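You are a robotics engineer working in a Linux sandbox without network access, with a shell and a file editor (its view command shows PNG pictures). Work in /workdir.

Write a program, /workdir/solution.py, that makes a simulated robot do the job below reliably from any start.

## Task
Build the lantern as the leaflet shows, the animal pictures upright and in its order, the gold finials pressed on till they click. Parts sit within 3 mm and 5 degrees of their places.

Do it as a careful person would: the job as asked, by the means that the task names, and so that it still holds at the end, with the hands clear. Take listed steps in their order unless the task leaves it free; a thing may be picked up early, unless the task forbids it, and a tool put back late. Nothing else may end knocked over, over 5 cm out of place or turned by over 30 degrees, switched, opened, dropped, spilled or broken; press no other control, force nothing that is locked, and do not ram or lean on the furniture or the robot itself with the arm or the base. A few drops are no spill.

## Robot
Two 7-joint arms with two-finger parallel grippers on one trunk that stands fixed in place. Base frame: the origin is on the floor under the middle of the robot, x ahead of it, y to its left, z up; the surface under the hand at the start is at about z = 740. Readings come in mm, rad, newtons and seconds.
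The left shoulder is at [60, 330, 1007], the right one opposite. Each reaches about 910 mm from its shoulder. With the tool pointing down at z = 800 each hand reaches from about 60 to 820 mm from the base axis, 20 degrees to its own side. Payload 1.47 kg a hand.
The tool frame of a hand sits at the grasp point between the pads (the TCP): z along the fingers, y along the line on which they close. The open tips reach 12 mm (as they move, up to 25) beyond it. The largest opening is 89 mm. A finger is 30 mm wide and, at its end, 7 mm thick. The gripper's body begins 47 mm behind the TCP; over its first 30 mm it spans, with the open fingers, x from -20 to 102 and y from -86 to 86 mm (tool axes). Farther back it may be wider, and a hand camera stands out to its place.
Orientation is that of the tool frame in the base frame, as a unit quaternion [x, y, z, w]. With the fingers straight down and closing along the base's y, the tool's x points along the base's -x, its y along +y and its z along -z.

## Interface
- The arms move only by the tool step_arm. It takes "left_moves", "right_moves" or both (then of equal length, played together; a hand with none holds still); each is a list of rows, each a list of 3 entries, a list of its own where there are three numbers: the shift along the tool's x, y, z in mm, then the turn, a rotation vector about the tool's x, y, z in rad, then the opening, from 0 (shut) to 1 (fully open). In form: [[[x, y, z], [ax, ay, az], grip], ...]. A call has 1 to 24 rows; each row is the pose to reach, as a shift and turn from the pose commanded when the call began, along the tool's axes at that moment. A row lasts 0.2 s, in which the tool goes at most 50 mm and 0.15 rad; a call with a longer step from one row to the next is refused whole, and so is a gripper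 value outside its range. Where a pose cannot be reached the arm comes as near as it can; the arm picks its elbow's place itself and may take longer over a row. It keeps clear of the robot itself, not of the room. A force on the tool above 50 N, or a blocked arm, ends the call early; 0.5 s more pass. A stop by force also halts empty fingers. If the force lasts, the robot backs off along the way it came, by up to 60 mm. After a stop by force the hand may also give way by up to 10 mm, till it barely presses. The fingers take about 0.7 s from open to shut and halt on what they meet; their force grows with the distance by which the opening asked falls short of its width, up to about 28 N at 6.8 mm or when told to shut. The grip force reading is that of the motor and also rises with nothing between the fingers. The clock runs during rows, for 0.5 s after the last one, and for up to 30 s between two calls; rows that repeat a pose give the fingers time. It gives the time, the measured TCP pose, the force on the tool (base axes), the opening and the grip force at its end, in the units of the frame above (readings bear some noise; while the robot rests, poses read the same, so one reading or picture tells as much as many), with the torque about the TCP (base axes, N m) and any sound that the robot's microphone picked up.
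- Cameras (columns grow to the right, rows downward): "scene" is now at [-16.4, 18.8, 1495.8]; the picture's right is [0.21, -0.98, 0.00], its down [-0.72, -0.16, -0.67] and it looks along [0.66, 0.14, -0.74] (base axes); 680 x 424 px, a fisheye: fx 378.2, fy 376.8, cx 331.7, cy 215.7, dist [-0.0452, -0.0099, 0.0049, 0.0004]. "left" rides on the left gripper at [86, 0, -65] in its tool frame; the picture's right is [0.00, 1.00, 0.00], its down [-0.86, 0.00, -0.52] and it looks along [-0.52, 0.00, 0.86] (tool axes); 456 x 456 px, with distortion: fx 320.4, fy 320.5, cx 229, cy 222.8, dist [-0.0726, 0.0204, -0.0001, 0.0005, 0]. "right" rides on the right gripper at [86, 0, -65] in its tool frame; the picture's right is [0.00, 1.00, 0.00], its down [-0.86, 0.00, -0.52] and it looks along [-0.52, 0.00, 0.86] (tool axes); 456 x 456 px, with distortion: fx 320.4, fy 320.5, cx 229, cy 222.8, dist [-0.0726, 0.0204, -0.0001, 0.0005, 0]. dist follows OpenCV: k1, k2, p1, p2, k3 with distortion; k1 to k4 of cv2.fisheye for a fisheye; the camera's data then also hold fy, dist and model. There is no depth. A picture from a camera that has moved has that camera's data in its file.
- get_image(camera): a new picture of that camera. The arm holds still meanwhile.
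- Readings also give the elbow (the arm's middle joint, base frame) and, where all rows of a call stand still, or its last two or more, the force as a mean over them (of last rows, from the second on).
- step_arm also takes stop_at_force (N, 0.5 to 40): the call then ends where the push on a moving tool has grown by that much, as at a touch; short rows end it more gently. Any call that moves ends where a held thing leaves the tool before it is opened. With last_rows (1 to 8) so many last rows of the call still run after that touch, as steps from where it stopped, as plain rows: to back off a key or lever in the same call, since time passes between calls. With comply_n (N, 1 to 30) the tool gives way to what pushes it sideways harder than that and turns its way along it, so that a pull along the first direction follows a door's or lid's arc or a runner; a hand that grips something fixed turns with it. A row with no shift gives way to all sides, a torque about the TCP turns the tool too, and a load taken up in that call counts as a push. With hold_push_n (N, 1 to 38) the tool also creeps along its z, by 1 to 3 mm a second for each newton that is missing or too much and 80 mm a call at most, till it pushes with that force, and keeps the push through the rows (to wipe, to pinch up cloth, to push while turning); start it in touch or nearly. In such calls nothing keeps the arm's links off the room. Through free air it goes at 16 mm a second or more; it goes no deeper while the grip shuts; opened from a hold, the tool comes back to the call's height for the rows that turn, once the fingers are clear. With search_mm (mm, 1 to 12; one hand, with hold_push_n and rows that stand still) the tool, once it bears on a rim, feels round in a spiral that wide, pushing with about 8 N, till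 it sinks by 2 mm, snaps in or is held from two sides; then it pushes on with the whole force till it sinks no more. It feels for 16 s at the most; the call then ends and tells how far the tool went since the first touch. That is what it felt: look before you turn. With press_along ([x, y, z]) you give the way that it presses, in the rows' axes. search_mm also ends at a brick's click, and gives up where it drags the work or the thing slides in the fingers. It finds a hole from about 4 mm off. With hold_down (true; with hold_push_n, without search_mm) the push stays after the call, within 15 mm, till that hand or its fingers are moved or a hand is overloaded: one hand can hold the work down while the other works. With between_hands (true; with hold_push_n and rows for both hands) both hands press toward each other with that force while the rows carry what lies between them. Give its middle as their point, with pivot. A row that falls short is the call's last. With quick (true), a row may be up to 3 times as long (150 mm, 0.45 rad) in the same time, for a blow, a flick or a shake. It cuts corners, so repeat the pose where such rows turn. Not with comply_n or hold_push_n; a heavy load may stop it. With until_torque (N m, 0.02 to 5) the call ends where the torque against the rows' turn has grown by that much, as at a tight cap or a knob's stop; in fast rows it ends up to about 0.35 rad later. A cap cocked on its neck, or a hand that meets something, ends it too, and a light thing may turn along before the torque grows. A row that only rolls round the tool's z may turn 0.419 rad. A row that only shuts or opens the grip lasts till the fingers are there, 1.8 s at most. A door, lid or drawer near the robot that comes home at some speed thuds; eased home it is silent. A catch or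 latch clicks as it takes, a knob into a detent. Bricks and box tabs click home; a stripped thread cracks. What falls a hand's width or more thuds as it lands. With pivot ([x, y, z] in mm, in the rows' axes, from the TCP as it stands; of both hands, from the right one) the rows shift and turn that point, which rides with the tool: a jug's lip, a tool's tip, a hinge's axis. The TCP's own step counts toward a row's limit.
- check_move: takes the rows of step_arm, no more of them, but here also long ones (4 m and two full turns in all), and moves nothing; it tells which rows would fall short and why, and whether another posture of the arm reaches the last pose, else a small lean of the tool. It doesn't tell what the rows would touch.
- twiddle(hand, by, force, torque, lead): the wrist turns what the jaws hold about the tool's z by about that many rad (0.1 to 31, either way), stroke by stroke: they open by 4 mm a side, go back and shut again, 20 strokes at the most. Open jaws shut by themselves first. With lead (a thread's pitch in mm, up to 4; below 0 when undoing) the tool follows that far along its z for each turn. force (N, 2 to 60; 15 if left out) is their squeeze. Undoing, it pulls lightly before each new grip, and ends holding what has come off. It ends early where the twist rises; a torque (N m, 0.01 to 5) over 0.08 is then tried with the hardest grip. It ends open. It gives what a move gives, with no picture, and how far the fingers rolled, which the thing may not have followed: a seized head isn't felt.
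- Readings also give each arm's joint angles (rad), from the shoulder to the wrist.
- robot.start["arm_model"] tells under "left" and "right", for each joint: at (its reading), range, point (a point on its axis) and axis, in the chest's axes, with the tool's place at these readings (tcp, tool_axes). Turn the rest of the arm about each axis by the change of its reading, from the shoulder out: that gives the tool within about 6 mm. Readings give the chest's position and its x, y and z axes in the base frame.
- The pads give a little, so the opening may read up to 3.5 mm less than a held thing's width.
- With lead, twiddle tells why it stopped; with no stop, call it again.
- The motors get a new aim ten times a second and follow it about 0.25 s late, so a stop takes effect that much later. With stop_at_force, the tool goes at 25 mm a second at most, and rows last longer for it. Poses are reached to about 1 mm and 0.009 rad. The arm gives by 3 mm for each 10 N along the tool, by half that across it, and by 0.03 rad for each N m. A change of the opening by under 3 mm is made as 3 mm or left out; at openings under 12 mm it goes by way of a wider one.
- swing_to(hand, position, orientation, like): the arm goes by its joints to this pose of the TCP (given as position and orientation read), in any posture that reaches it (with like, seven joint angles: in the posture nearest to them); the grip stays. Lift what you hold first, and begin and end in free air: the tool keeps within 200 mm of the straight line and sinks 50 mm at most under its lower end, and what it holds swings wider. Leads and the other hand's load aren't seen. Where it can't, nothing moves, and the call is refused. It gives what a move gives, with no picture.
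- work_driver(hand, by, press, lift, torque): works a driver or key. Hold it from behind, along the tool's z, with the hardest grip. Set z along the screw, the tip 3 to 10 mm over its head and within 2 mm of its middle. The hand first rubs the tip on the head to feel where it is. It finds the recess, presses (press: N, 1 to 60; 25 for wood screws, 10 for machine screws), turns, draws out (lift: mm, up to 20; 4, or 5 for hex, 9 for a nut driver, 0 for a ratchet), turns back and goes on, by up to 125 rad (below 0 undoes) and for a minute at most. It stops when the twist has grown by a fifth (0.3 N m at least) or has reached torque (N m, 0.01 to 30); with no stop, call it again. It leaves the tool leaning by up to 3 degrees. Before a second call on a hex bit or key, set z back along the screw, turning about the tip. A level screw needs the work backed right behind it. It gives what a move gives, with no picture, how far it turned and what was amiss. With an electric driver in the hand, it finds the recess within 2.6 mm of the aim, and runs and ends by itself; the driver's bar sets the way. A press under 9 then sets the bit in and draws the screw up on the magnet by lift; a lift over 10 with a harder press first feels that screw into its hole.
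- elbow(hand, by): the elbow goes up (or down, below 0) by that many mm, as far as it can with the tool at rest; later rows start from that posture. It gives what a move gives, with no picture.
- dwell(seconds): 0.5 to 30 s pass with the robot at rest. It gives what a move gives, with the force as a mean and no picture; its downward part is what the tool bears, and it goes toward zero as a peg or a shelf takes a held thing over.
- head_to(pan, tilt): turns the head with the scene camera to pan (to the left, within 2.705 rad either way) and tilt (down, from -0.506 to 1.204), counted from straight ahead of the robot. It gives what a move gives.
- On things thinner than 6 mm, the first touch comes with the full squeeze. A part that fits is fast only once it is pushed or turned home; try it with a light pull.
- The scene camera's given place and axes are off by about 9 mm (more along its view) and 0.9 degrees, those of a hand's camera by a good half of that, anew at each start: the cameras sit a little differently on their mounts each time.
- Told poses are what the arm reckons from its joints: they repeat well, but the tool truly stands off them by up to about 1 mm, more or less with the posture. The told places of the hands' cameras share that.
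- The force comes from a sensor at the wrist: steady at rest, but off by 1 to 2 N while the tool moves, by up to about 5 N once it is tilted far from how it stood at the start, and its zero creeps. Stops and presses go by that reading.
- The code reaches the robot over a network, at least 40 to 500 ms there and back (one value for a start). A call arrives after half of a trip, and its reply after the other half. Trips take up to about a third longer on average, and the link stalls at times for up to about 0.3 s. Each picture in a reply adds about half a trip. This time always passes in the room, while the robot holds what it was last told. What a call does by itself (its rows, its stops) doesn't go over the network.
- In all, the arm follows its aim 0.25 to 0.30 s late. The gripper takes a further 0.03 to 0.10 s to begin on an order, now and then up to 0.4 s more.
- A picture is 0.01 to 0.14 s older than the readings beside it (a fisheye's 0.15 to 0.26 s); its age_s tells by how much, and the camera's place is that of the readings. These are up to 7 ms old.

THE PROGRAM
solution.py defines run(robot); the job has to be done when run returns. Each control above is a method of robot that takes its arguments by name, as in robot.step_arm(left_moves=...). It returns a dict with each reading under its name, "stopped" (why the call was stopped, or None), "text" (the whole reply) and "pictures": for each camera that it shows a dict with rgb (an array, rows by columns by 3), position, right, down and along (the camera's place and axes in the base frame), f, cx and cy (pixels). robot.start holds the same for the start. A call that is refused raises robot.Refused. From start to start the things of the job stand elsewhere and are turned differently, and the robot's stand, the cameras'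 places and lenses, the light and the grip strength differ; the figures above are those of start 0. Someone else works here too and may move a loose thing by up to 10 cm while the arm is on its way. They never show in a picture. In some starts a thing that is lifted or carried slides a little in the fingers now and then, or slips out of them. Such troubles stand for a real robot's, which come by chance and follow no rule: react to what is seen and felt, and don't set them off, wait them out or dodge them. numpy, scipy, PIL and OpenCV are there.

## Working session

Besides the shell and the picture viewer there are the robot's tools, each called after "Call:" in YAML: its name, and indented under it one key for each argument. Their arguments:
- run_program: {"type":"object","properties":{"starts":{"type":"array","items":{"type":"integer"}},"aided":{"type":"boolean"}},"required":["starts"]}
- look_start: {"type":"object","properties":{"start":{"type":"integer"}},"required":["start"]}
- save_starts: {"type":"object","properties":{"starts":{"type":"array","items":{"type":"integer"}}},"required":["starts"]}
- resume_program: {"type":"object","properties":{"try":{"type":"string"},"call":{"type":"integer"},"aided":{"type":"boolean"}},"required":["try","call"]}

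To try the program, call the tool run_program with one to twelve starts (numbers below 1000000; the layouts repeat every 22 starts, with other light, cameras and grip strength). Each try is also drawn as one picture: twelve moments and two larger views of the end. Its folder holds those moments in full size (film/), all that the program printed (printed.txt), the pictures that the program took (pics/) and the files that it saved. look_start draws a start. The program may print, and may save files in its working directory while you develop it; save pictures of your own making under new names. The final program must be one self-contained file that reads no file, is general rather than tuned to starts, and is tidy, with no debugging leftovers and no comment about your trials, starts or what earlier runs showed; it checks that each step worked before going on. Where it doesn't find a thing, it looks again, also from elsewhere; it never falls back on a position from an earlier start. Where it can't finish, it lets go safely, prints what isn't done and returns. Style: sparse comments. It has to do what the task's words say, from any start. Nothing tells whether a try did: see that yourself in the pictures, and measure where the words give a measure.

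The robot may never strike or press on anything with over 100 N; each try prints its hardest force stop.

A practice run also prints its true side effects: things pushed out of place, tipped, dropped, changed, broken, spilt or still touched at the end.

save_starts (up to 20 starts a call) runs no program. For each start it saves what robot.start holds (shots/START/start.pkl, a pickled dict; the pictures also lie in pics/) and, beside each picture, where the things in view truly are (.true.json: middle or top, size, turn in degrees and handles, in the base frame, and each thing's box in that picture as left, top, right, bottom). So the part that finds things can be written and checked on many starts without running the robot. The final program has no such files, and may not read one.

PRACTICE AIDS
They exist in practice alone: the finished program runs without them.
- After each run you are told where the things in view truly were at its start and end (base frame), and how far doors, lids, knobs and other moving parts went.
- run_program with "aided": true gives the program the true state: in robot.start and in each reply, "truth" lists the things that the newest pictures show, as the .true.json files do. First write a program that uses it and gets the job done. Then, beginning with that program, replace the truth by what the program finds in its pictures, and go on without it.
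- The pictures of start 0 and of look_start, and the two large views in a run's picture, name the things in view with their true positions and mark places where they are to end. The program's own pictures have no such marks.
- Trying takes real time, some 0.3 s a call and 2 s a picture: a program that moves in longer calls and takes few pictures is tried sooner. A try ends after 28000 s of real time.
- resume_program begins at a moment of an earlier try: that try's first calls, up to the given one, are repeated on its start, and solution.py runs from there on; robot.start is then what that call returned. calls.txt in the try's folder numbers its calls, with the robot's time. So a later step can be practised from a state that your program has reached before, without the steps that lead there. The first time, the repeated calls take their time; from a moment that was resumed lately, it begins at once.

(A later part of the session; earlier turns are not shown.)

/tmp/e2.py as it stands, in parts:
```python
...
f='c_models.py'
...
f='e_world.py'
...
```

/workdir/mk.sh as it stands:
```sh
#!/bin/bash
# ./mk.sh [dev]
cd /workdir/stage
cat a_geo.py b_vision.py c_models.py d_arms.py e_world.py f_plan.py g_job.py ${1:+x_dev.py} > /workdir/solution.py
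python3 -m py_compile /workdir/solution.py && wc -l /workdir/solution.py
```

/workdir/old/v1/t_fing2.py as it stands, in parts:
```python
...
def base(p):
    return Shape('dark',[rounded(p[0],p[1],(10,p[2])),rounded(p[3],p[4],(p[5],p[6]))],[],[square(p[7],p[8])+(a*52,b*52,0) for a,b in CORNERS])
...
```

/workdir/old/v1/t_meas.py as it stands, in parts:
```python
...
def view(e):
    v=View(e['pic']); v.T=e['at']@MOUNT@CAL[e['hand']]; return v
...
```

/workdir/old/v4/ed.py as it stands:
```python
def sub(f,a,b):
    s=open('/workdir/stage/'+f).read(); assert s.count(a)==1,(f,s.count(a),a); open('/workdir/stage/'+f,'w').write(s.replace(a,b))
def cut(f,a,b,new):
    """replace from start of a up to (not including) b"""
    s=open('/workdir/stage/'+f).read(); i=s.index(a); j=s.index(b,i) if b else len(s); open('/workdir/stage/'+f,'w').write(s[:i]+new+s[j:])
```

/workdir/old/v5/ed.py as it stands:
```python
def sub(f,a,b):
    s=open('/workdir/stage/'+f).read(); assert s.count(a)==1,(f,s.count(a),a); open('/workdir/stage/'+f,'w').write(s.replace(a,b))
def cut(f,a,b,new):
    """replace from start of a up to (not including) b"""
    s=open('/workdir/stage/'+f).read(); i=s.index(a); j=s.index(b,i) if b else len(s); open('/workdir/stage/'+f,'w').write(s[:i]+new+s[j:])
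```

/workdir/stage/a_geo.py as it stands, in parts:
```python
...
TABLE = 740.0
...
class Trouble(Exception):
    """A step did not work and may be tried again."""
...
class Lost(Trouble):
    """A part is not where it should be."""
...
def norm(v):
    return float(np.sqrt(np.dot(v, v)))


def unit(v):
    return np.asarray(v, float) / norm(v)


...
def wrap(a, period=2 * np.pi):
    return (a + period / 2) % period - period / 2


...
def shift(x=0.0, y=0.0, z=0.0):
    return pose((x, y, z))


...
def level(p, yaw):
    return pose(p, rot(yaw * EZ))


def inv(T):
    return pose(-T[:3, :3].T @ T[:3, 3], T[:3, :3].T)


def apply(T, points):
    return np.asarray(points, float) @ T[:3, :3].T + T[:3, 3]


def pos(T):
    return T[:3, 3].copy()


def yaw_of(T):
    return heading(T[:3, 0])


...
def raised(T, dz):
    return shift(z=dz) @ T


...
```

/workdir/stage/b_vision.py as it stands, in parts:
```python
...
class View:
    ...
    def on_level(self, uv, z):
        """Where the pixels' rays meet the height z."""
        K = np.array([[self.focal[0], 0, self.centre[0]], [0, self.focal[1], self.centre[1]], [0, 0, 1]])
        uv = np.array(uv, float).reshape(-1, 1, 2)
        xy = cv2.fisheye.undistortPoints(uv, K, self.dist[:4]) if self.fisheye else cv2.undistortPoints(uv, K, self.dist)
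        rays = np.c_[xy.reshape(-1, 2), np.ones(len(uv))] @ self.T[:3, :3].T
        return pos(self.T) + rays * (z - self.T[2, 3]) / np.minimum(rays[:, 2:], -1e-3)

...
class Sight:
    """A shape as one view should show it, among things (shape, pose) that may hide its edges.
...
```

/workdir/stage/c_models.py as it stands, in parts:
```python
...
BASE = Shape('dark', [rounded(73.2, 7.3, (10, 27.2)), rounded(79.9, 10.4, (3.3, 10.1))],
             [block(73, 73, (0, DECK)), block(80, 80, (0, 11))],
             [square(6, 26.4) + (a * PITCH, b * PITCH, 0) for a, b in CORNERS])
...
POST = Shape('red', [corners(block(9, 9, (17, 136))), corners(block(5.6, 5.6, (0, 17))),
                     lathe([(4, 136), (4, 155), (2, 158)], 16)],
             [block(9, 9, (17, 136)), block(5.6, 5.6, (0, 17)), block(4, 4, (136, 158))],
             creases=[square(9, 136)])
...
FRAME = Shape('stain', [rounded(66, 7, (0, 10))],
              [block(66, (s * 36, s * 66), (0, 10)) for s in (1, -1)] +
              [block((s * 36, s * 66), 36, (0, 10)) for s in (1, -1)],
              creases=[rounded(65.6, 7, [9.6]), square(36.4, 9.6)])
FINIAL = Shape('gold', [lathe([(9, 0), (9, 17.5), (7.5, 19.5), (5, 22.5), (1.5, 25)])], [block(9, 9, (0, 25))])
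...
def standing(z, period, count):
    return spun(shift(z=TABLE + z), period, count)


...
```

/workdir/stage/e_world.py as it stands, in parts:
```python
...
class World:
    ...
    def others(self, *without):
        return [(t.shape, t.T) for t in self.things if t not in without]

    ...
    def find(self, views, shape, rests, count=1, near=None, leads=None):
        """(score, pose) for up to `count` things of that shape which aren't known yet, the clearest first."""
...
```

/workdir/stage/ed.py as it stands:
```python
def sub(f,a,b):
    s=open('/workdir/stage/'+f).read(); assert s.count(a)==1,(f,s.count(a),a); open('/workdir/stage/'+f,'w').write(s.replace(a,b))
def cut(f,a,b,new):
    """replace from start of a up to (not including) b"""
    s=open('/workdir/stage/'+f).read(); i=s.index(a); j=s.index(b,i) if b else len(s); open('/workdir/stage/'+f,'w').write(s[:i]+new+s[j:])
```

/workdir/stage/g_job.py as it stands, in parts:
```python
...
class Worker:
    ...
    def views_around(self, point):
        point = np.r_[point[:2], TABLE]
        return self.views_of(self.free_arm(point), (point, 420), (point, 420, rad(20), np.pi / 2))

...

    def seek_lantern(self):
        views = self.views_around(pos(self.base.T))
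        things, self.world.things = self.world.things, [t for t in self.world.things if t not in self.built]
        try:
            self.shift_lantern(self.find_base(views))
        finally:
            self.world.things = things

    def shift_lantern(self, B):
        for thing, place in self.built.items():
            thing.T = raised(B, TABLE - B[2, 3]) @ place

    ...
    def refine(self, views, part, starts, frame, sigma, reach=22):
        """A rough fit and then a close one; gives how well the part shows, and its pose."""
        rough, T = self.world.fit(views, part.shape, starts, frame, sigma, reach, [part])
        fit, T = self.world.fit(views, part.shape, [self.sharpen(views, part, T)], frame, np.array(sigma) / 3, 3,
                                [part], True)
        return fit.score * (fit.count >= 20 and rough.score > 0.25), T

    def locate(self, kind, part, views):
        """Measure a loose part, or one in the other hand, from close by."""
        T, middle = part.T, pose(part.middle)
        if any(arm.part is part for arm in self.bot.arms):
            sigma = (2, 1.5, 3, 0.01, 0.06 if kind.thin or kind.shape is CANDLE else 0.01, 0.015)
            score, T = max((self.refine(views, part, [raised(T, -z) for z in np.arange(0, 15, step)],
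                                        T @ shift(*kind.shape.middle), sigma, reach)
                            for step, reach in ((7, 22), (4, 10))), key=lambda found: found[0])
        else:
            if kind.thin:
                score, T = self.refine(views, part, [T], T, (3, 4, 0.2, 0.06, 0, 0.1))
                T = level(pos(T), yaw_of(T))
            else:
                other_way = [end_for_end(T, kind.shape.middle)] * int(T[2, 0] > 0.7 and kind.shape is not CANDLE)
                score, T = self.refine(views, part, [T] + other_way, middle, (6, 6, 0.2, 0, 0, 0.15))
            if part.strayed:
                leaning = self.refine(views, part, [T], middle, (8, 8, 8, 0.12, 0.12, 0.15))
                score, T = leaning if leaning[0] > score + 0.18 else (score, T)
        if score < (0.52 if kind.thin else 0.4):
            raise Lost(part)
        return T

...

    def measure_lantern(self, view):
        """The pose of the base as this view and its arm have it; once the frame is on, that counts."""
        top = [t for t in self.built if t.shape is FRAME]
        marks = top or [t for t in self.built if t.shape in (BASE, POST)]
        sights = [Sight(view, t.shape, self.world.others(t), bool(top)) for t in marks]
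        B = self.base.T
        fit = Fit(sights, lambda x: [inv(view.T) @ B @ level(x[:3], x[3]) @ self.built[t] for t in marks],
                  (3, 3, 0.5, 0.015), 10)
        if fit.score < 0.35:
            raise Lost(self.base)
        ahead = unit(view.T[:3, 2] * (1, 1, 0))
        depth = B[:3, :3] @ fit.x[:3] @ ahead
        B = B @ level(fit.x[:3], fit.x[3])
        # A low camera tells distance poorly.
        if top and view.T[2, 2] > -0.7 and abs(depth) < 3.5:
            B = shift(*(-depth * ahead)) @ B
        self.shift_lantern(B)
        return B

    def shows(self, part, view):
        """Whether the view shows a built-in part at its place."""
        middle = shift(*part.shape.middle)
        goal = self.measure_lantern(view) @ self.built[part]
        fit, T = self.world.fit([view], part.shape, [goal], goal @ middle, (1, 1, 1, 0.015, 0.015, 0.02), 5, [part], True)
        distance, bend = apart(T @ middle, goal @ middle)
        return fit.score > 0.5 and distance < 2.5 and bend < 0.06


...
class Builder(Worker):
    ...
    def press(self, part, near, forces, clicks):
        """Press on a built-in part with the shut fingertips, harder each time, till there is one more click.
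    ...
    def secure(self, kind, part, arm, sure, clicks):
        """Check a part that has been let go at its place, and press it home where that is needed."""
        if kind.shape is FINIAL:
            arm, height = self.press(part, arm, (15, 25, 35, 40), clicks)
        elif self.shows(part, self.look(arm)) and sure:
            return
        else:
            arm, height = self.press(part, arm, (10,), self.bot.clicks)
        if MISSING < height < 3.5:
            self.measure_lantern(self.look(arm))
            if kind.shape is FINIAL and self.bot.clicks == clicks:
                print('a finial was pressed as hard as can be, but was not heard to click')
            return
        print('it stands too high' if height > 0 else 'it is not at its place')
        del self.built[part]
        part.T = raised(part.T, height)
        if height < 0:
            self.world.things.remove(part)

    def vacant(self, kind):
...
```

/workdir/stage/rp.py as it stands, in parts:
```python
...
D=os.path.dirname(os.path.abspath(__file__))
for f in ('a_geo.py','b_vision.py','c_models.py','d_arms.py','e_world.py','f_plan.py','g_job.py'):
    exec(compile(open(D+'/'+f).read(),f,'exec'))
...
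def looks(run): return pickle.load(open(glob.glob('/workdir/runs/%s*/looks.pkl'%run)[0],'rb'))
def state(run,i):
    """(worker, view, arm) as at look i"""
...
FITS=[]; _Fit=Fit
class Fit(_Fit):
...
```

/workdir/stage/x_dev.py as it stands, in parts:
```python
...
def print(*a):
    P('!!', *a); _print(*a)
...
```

```bash
cd /workdir && grep -v "^   " runs/038_start4420/log.txt | sed -n '/PLAN frame/,$p' | grep -v "^ look" | cut -c1-150 | head -120
```

```text
PLAN frame [499. 307.] -> [541.  99.] ['l0:1.8', 'l0:0.0'] 0s call 435 real 1173
 FIT refine frame 0.77 263 moved [-1.3  2.   0. ] deg [ 0.  0. -0.] swell 0.08 
 FIT refine frame 0.72 448 moved [0.2 0.2 0. ] deg [ 0.   0.  -0.1] swell 0.02 
 LANTERN 0.86 209 [0.2 0.8 0.3] -0.01 deg swell 0.21 -> [541.4  99.8] -0.13
 LOWER frame from 38 short 0.1 off [ 0.9 -0.5]
 LANTERN 0.84 476 [0.4 0.8 0.1] 0.12 deg swell 0.00 -> [541.8 100.6] -0.01
 FIT shows frame 0.85 490 moved [-0.   0.   0.4] deg [-0.2  0.4  0.1] swell 0.00 
PLAN finial [ 445. -274.] -> [490. 153.] ['r5:0.8', 'r5:1.2'] 29s call 455 real 1247
 FIT refine finial 0.79 52 moved [-1.4  5.1 -0. ] deg [-0.6  0.  -0. ] swell -0.55 
 FIT refine finial 0.60 38 moved [ 0.5  0.3 -0. ] deg [-0.1  0.  -0. ] swell -0.08 
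 LANTERN 0.50 231 [ 2.5 -3.5  0.3] 0.46 deg swell 0.00 -> [544.3  97. ] 0.46
 LOWER finial from 27 short 13.9 off [0.3 0.7]
 MISSED [0. 0.] next [1.2 0. ]
 LOWER finial from 14 short 3.3 off [-0.2  1. ]
 PRESS finial right height -0.1 clicks 1
 LANTERN 0.61 359 [-4.9  2.8  0.1] 0.26 deg swell 0.02 -> [539.4  99.9] 0.72
PLAN finial [ 530. -174.] -> [592.  49.] ['r2:0.0', 'r2:3.6'] 15s call 493 real 1378
 FIT refine finial 0.55 36 moved [-0.4  4.8 -0. ] deg [-160.3   -0.    -0. ] swell -0.13 
 FIT refine finial 0.63 39 moved [-0.8 -0.1 -0. ] deg [ 0.5  0.  -0. ] swell -0.13 
!! finial: it lies otherwise than it seemed
PLAN finial [ 601. -223.] -> [592.  49.] ['r2:0.5', 'r2:3.6'] 18s call 499 real 1410
 FIT refine finial 0.76 52 moved [-1.5  2.8 -0. ] deg [4.5 0.  0. ] swell -0.24 
 FIT refine finial 0.76 48 moved [-0.1 -0.1 -0. ] deg [-1.1  0.  -0. ] swell -0.16 
 LANTERN 0.61 324 [2.6 2.9 0.3] 0.59 deg swell 0.00 -> [542.1  99.9] 1.31
 LOWER finial from 28 short 13.8 off [ 0.6 -0.4]
 MISSED [0. 0.] next [1.2 0. ]
 LOWER finial from 14 short 3.5 off [0. 1.]
 PRESS finial right height -0.2 clicks 1
 LANTERN 0.63 345 [-7.2  0.4  0. ] 0.08 deg swell 0.00 -> [534.8 100.2] 1.39
PLAN finial [ 558. -346.] -> [586. 153.] ['r0:0.0', 'r0:0.0', 'l5:0.0', 'l5:2.0'] 12s call 534 real 1521
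 FIT refine finial 0.74 50 moved [-2.7 -2.7 -0. ] deg [157.8  -0.   -0. ] swell -0.01 
 FIT refine finial 0.75 50 moved [-0.1 -0.  -0. ] deg [ 0.5  0.  -0. ] swell -0.07 
!! finial: it lies otherwise than it seemed
PLAN finial [ 571. -330.] -> [484.  47.] ['r2:0.7', 'r2:3.6'] 8s call 539 real 1541
 FIT refine finial 0.69 47 moved [-4.2 -2.3 -0. ] deg [-8.3  0.   0. ] swell -0.37 
 FIT refine finial 0.71 46 moved [ 0.4 -0.4 -0. ] deg [-0.4  0.   0. ] swell -0.18 
 LANTERN 0.33 156 [-1.1  5.5  0.3] -0.12 deg swell 0.00 -> [534.8 100.2] 1.39
!! finial: it went astray
 find BASE [('0.34', 523, 120)]
PLAN finial [484.  47.] -> [471.  68.] ['r10:0.0', 'r10:3.1'] 0s call 561 real 1583
 LANTERN 0.37 237 [-1.7 -1.9 -0.1] 0.11 deg swell 0.00 -> [521.2 120.2] 0.08
 LOWER finial from 28 short 4.2 off [ 1. -0.]
 PRESS finial right height -8.4 clicks 0
!! it is not at its place
PLAN finial [ 522. -193.] -> [573. 172.] ['l0:0.0', 'l0:0.0', 'l5:0.0', 'l5:2.0'] 6s call 578 real 1645
 FIT refine finial 1.00 68 moved [ 2.1  1.8 -0. ] deg [ 3.9  0.  -0. ] swell -0.68 
 FIT refine finial 0.92 63 moved [-0.1  0.  -0. ] deg [ 0.1  0.  -0. ] swell -0.52 
 LOWER finial from 36 short 0.1 off [ 1.1 -1. ]
 FIT refine finial 0.88 60 moved [ 3.7 -0.9 -0. ] deg [-0.2  0.  -0. ] swell -0.66 
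 FIT refine finial 0.61 40 moved [ 0.1  0.2 -0. ] deg [-1.1  0.  -0. ] swell -0.25 
 LANTERN 0.46 158 [ 1.3 -0.7 -0.2] -0.41 deg swell -0.02 -> [522.2 119.2] -0.32
 LOWER finial from 28 short 0.7 off [-0.3 -0.1]
 PRESS finial left height -10.0 clicks 0
!! it is not at its place
 find finial [('0.45', 481, 471), ('0.22', 339, 17)]
 find finial [('0.26', 484, 462), ('0.24', 334, 30)]
PLAN finial [334.  30.] -> [470.  68.] ['l5:4.4', 'l5:1.2'] 5s call 649 real 1770
 FIT refine finial 0.21 33 moved [ 2.9  8.6 -0. ] deg [0.  0.  0.5] swell -0.02 
 FIT refine finial 0.30 45 moved [ 0.4 -0.5  0. ] deg [ 0.   0.  -0.2] swell 0.00 
 FIT refine finial 0.51 75 moved [-0.8 -3.4 -4.9] deg [ -3.7 -20.1  -0.5] swell 0.00 
 FIT refine finial 0.54 79 moved [ 0.1 -0.6 -0.3] deg [-0.3 -0.4 -0.3] swell -0.07 
!! finial: it lies otherwise than it seemed
PLAN finial [345.  30.] -> [470.  68.] ['l2:4.4', 'l2:2.2'] 5s call 659 real 1792
 FIT refine finial 0.28 38 moved [2.4 4.1 0. ] deg [ 0.9 -0.2  2.4] swell -0.07 
 FIT refine finial 0.34 45 moved [-1.   0.5  0. ] deg [ 0. -0.  0.] swell -0.03 
 FIT refine finial 0.28 35 moved [ 4.2 -2.2  4.6] deg [-9.6 22.8  1.6] swell -0.16 
 FIT refine finial 0.32 41 moved [ 0.4 -0.4 -0.4] deg [ 0.1 -0.2  0.2] swell -0.06 
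!! finial: it went astray
 find finial [('0.63', 343, 45)]
 find finial [('0.32', 342, 35)]
PLAN finial [343.  45.] -> [470.  68.] ['r2:0.0', 'r2:3.6'] 7s call 675 real 1821
 FIT refine finial 0.88 60 moved [-1.3 -1.7 -0. ] deg [0.3 0.  0. ] swell -0.64 
 FIT refine finial 0.72 52 moved [ 0.1  0.6 -0. ] deg [-0.1  0.  -0. ] swell -0.36 
 FIT refine finial 0.95 61 moved [  0.2   0.7 -10.9] deg [0.7 1.5 0. ] swell -0.22 
 FIT refine finial 0.92 60 moved [ 0.   0.1 -0.8] deg [0.  0.1 0. ] swell -0.15 
!! finial: it lies otherwise than it seemed
 find finial [('0.49', 482, 471)]
 find finial [('0.46', 484, 461)]
 find finial [('0.54', 343, 45)]
 find finial [('0.35', 342, 36)]
PLAN finial [343.  45.] -> [470.  68.] ['r5:1.4', 'r5:2.8'] 7s call 702 real 1864
 FIT refine finial 0.85 57 moved [-1.8 -1.9 -0. ] deg [-5.2  0.  -0. ] swell -0.62 
 FIT refine finial 0.70 47 moved [ 0.2  0.4 -0. ] deg [-1.  0. -0.] swell -0.33 
 FIT refine finial 0.94 60 moved [ -0.    1.1 -10.9] deg [ 1.   2.4 -1.3] swell -0.23 
 FIT refine finial 0.93 59 moved [-0.   0.1 -0.7] deg [ 0.1  0.3 -0. ] swell -0.16 
!! finial: it lies otherwise than it seemed
PLAN finial [482. 471.] -> [574. 171.] ['l0:0.0', 'l0:0.0', 'l5:0.0', 'l5:2.0'] 6s call 712 real 1887
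 FIT refine finial 0.96 131 moved [ 0.5 -1.2 -0. ] deg [ 3.9 -0.   0. ] swell -0.82 
 FIT refine finial 0.93 129 moved [ 0. -0. -0.] deg [0.2 0.  0. ] swell -0.73 
 FIT refine finial 0.96 130 moved [ 0.1 -0.2 -0.3] deg [ 0.2 -3.7 -0.7] swell -0.79 
 FIT refine finial 0.88 121 moved [ 0.2 -0.4 -0.7] deg [ 0.2 -0.6  0.1] swell -0.54 
 LOWER finial from 36 short -0.1 off [-0.6 -0.9]
 FIT refine finial 0.87 59 moved [-0.8 -1.3 -0. ] deg [-1.4 -0.  -0. ] swell -0.54 
 FIT refine finial 0.80 54 moved [ 0.2 -0.1 -0. ] deg [0.6 0.  0. ] swell -0.01 
 LANTERN 0.43 148 [ 0.7 -0.2 -0.2] -0.37 deg swell -0.03 -> [522.7 118.8] -0.69
 LOWER finial from 28 short 0.5 off [0.8 0.3]
 PRESS finial left height -9.2 clicks 0
!! it is not at its place
!! finial: no grip reaches it
!! finial: no grip reaches it
!! finial: no grip reaches it
 find finial [('0.55', 343, 44)]
 find finial [('0.32', 342, 35)]
PLAN finial [343.  44.] -> [470.  67.] ['l5:4.2', 'l5:1.2'] 5s call 767 real 2000
!! finial: out of reach for the left arm
PLAN finial [343.  44.] -> [470.  67.] ['l2:4.1', 'l2:2.2'] 5s call 767 real 2005
!! finial: out of reach for the left arm
PLAN finial [343.  44.] -> [470.  67.] ['r2:3.4', 'r2:3.6'] 5s call 767 real 2010
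 FIT refine finial 0.94 63 moved [-1.2 -1.2 -0. ] deg [-0.9  0.  -0. ] swell -0.65 
 FIT refine finial 0.76 53 moved [ 0.1  0.5 -0. ] deg [-0.1  0.  -0. ] swell -0.43 
 FIT refine finial 0.97 62 moved [ 0.2  0.8 -9.6] deg [ 0.2  0.9 -0.2] swell -0.20 
 FIT refine finial 0.96 62 moved [ 0.   0.1 -0.7] deg [-1.5  0.  -0.1] swell -0.14 
!! finial: it lies otherwise than it seemed
 find finial [('0.58', 343, 45)]
 find finial [('0.30', 342, 36)]
PLAN finial [343.  45.] -> [470.  67.] ['r5:4.8', 'r5:2.8'] 6s call 787 real 2048
 FIT refine finial 0.91 61 moved [-1.8 -2.2 -0. ] deg [-4.  0. -0.] swell -0.63 
 FIT refine finial 0.71 45 moved [ 0.3  0.4 -0. ] deg [-0.8  0.  -0. ] swell -0.34 
 FIT refine finial 0.94 60 moved [ -0.2   1.1 -10.7] deg [0.9 1.8 1.3] swell -0.23 
 FIT refine finial 0.92 60 moved [ 0.   0.1 -0.8] deg [-0.1  0.1  0.1] swell -0.16 
```

```bash
cd /workdir && grep -B14 -A8 "fell 68" runs/038_start4418/log.txt | cut -c1-260; grep -B12 -A12 "LOWER cat" runs/038_start4412/log.txt | cut -c1-200
```

```text
   278 step_ r 1  t550 [548.2 151.2 861. ] F [-0.5 -0.2  0.3] g 14.0  
   279 step_ r 8  t553 [548.2 151.4 935.7] F [-0.1 -0.3 -0.3] g 14.0  
 look 49 right call 281
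 LANTERN 0.92 494 [ 0.6 -0.2  0.7] -0.09 deg swell 0.53 -> [540.6 100.1] -0.05
 FIT shows bear 1.00 130 moved [ 0.  -0.4  0. ] deg [0.2 0.  0.1] swell 0.00 
PLAN rail [ 419. -262.] -> [489. 100.] ['l0:0.0', 'l0:0.0'] 1s call 281 real 856
   282 swing r 0  t557 [ 551.8 -137.6 1058.9] F [ 0.1 -0.3  0.3] g 14.0  
   283 swing r 0  t560 [ 400.6 -328.9 1099.7] F [-0.3 -0.4  0.2] g 14.0  
   284 swing l 0  t563 [ 454.5  409.5 1099.1] F [-0.8 -0.5 -0.1] g 14.0  
   285 swing l 0  t564 [ 531.5  120.8 1055.9] F [-1.5 -1.2 -0.4] g 14.0  
   286 swing l 0  t567 [ 379.8 -194.8  973.6] F [-1.2  0.  -0.5] g 14.0  
   287 step_ l 4  t569 [ 400.7 -231.2  903.8] F [-0.8 -0.2 -0.5] g 14.0  
   288 step_ l 2  t570 [ 400.9 -232.   902. ] F [-0.9 -0.4 -0.1] g 14.0  
   289 step_ l 2  t571 [ 400.9 -231.7  901.8] F [-1.  -0.6 -0.3] g 14.0  
!! rail: the left arm fell 68 mm short
PLAN rail [ 419. -262.] -> [489. 100.] ['r0:0.0', 'r0:0.0'] 1s call 289 real 868
   290 step_ l 6  t575 [ 339.4 -129.4 1101.8] F [-1.2 -0.4 -0.2] g 14.0  
   291 swing l 0  t577 [ 477.4  145.4 1124.8] F [-1.2 -0.4  0.1] g 14.0  
   292 swing l 0  t580 [ 424.1  402.  1124.3] F [-0.8 -0.3 -0.2] g 14.0  
   293 swing l 0  t582 [ 260.   539.9 1100.2] F [-1.5 -0.2 -0.2] g 14.0  
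   294 swing r 0  t586 [ 419.1 -262.3  843.9] F [-0.2 -0.5  0.2] g 14.0  
   295 step_ r 1  t587 [ 419.1 -262.2  843.9] F [-0.5 -0.6  0.2] g 30.0  
 look 50 right call 297
   264 step_ l 13 5 t527 [624.4  -0.3 831.5] F [ 0.6 -0.5  0.1] g 28.1  
   265 step_ l 1  t529 [624.2  -0.4 831.5] F [ 0.2 -0.6  0.4] g 2.9  
   266 step_ l 8  t531 [624.5  -0.4 906.2] F [ 0.5 -0.4 -0.2] g 2.9  
   267 step_ l 2  t533 [624.9  -0.8 965.9] F [ 0.7 -0.7 -0.1] g 2.9  
   268 swing l 0  t534 [ 592.   150.3 1079.9] F [ 0.6 -0.5  0. ] g 2.9  
   269 step_ l 2  t536 [ 592.2  150.1 1019.7] F [ 0.4 -0.5  0.1] g 2.9  
 look 49 left call 271
 LANTERN 0.83 402 [0.4 0.1 0.3] -0.19 deg swell -0.09 -> [540.4 150.1] -0.07
   272 step_ l 4  t540 [ 592.4  150.4 1015. ] F [ 0.6 -0.6 -0.3] g 2.9  
   273 step_ l 24 5 t545 [592.7 149.7 955. ] F [ 0.6 -0.4 -0.2] g 2.9  
   274 step_ l 24 5 t551 [592.8 150.1 896. ] F [ 0.5 -0.7 -0.1] g 2.9  
   275 step_ l 21 5 t553 [593.4 150.  886.3] F [ 0.7 -1.   0.6] g 2.9 STOP 
 LOWER cat from 156 short 32.6 off [1.4 0.1]
   276 step_ l 18 12 t555 [595.3 150.  886.1] F [ 0.3 -1.   0.6] g 2.9 STOP 
   277 step_ l 1  t556 [595.4 150.  886. ] F [ 0.5 -0.7  0.2] g 13.9  
   278 step_ l 8  t558 [596.1 150.1 960.9] F [ 0.6 -0.9 -0.5] g 13.9  
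 look 50 left call 280
 LANTERN 0.81 511 [0.1 0.1 0.4] -0.06 deg swell -0.06 -> [540.5 150.1] -0.13
 FIT shows cat 1.00 114 moved [-0.1 -0.   0. ] deg [0.1 0.  0.2] swell 0.00 
   281 step_ l 1  t562 [596.2 150.2 961.1] F [ 0.5 -0.6  0. ] g 0.0  
   282 swing l 0  t565 [592.4 150.  929.1] F [ 0.4 -0.8 -0.1] g 0.0  
   283 step_ l 4  t566 [592.5 150.  919.2] F [ 0.6 -0.6  0.2] g 0.0  
   284 step_ l 16 3 t570 [593.1 149.7 888.4] F [ 0.5 -0.5  0.7] g 0.0 STOP 
   285 step_ l 24 10 t572 [594.1 149.5 888.6] F [ 0.6 -0.7  0.3] g 0.0 STOP 
   286 step_ l 4  t574 [591.2 151.1 893. ] F [ 0.4 -0.6  0.2] g 0.0  
```

```bash
cd /workdir/stage && cat > /tmp/e1.py <<'EOF'
from ed import *
cut('g_job.py', "    def seek_lantern(self):", "    def shift_lantern(", '''    def fit_lantern(self, views, B, reach):
        """Fit the base and the posts, or the frame once that is on; gives the fit and the pose of the base."""
        top = [t for t in self.built if t.shape is FRAME]
        self.shift_lantern(B)
        pairs = list(product(views, top or [t for t in self.built if t.shape in (BASE, POST)]))
        fit = Fit([Sight(view, t.shape, self.world.others(t), bool(top)) for view, t in pairs],
                  lambda x: [inv(view.T) @ B @ level(x[:3], x[3]) @ self.built[t] for view, t in pairs],
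                  (3, 3, 0.5, 0.015), reach)
        return fit, B @ level(fit.x[:3], fit.x[3])

    def seek_lantern(self):
        views, things = self.views_around(pos(self.base.T)), self.world.things
        mark = next((t for t in self.built if t.shape is FRAME), self.base)
        self.world.things = [t for t in things if t not in self.built]
        try:
            found = self.world.find(views, mark.shape, standing(self.built[mark][2, 3], np.pi / 2, 6), 1, (mark.middle, 130))
        finally:
            self.world.things = things
        starts = [self.base.T] + [level((*pos(T)[:2], TABLE), wrap(yaw_of(T), np.pi / 2)) for _, T in found]
        self.shift_lantern(max((self.fit_lantern(views, B, 15) for B in starts), key=lambda f: f[0].score)[1])

''')
cut('g_job.py', "    def measure_lantern(self, view):", "    def shows(", '''    def measure_lantern(self, view):
        """The pose of the base as this view and its arm have it."""
        fit, B = self.fit_lantern([view], self.base.T, 10)
        if fit.score < 0.4:
            raise Lost(self.base)
        ahead = unit(view.T[:3, 2] * (1, 1, 0))
        depth = (pos(B) - pos(self.base.T)) @ ahead
        # A low camera tells the frame's distance poorly.
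        if any(t.shape is FRAME for t in self.built) and view.T[2, 2] > -0.7 and abs(depth) < 3.5:
            B = shift(*(-depth * ahead)) @ B
        self.shift_lantern(B)
        return B

''')
sub('g_job.py', """                leaning = self.refine(views, part, [T], middle, (8, 8, 8, 0.12, 0.12, 0.15))
                score, T = leaning if leaning[0] > score + 0.18 else (score, T)
""", """                better, leaning = self.refine(views, part, [T], middle, (8, 8, 8, 0.12, 0.12, 0.15))
                if better > score + 0.18 and apply(leaning, kind.shape.points)[:, 2].min() > TABLE - 3:
                    score, T = better, leaning
""")
sub('g_job.py', """        if kind.shape is FINIAL:
            arm, height = self.press(part, arm, (15, 25, 35, 40), clicks)
""", """        if part not in self.built:
            return
        if kind.shape is FINIAL:
            arm, height = self.press(part, arm, (15, 25, 35, 40), clicks)
""")
sub('g_job.py', """        print('it stands too high' if height > 0 else 'it is not at its place')
        del self.built[part]
        part.T = raised(part.T, height)
        if height < 0:
            self.world.things.remove(part)
""", """        del self.built[part]
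        part.T = raised(part.T, height)
        raise Trouble('it stands too high') if height > 0 else Lost(part)
""")
EOF
PYTHONPATH=. python3 /tmp/e1.py; grep -h "LANTERN" /workdir/runs/03[2378]*/log.txt | awk '{print $2}' | sort -n | head -40 | tr '\n' ' '; grep -H "LANTERN 0.[2345]" /workdir/runs/03[2378]*/log.txt | awk -F: '{print $1}' | uniq -c
cat > t25.py <<'EOF'
from rp import *
L=looks('038_start4420')
for run in ('038_start4420','038_start4413'):
  L=looks(run)
  for i in range(len(L)-1):
    w,v,a=state(run,i)
    if a and abs(v.T[2,3]-1160)<25 and i>20 and norm(v.on_level([228,228],740)[0]-pos(w.base.T))<120:
        views=[v,state(run,i+1)[1]]; w.views_around=lambda p:views
        for off in ((0,0),(30,-20)):
            w.shift_lantern(shift(*off)@level((540,100 if '4420' in run else 200,740),0)); w.seek_lantern(); print(run,i,len(w.built),pos(w.base.T),np.degrees(yaw_of(w.base.T)),'%.2f'%max(f.score for f in FITS[-2:]))
EOF
python3 t25.py
```

```text
0.33 0.37 0.43 0.46 0.46 0.48 0.50 0.50 0.51 0.51 0.53 0.53 0.56 0.56 0.56 0.57 0.57 0.57 0.57 0.57 0.57 0.58 0.58 0.58 0.58 0.58 0.58 0.58 0.59 0.59 0.59 0.59 0.59 0.59 0.59 0.59 0.59 0.60 0.60 0.60       2 /workdir/runs/032_start1013/log.txt
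      1 /workdir/runs/032_start1059/log.txt
      1 /workdir/runs/033_start2205/log.txt
      1 /workdir/runs/033_start2206/log.txt
      2 /workdir/runs/033_start2208/log.txt
      2 /workdir/runs/033_start2210/log.txt
      1 /workdir/runs/037_start4409/log.txt
      3 /workdir/runs/037_start4411/log.txt
      2 /workdir/runs/037_start4415/log.txt
      3 /workdir/runs/037_start4416/log.txt
      2 /workdir/runs/037_start4419/log.txt
      2 /workdir/runs/038_start4400/log.txt
      4 /workdir/runs/038_start4412/log.txt
      1 /workdir/runs/038_start4413/log.txt
      5 /workdir/runs/038_start4418/log.txt
      5 /workdir/runs/038_start4420/log.txt
038_start4420 80 17 [540.8 100.2 740. ] -0.10996800241506735 0.84
038_start4420 80 17 [540.9 100.2 740. ] -0.10227544180017542 0.83
```

```bash
cd /workdir/stage && sed -i 's/        if fit.score < 0.4:\n            raise Lost(self.base)//' g_job.py && cat > /tmp/e1.py <<'EOF'
from ed import *
sub('g_job.py', "        if fit.score < 0.4:\n            raise Lost(self.base)", "        if fit.score < 0.35:\n            raise Lost(self.base)")
EOF
PYTHONPATH=. python3 /tmp/e1.py; cd .. && ./mk.sh dev && python3 -c "import solution"
```

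```text
1966 /workdir/solution.py
```

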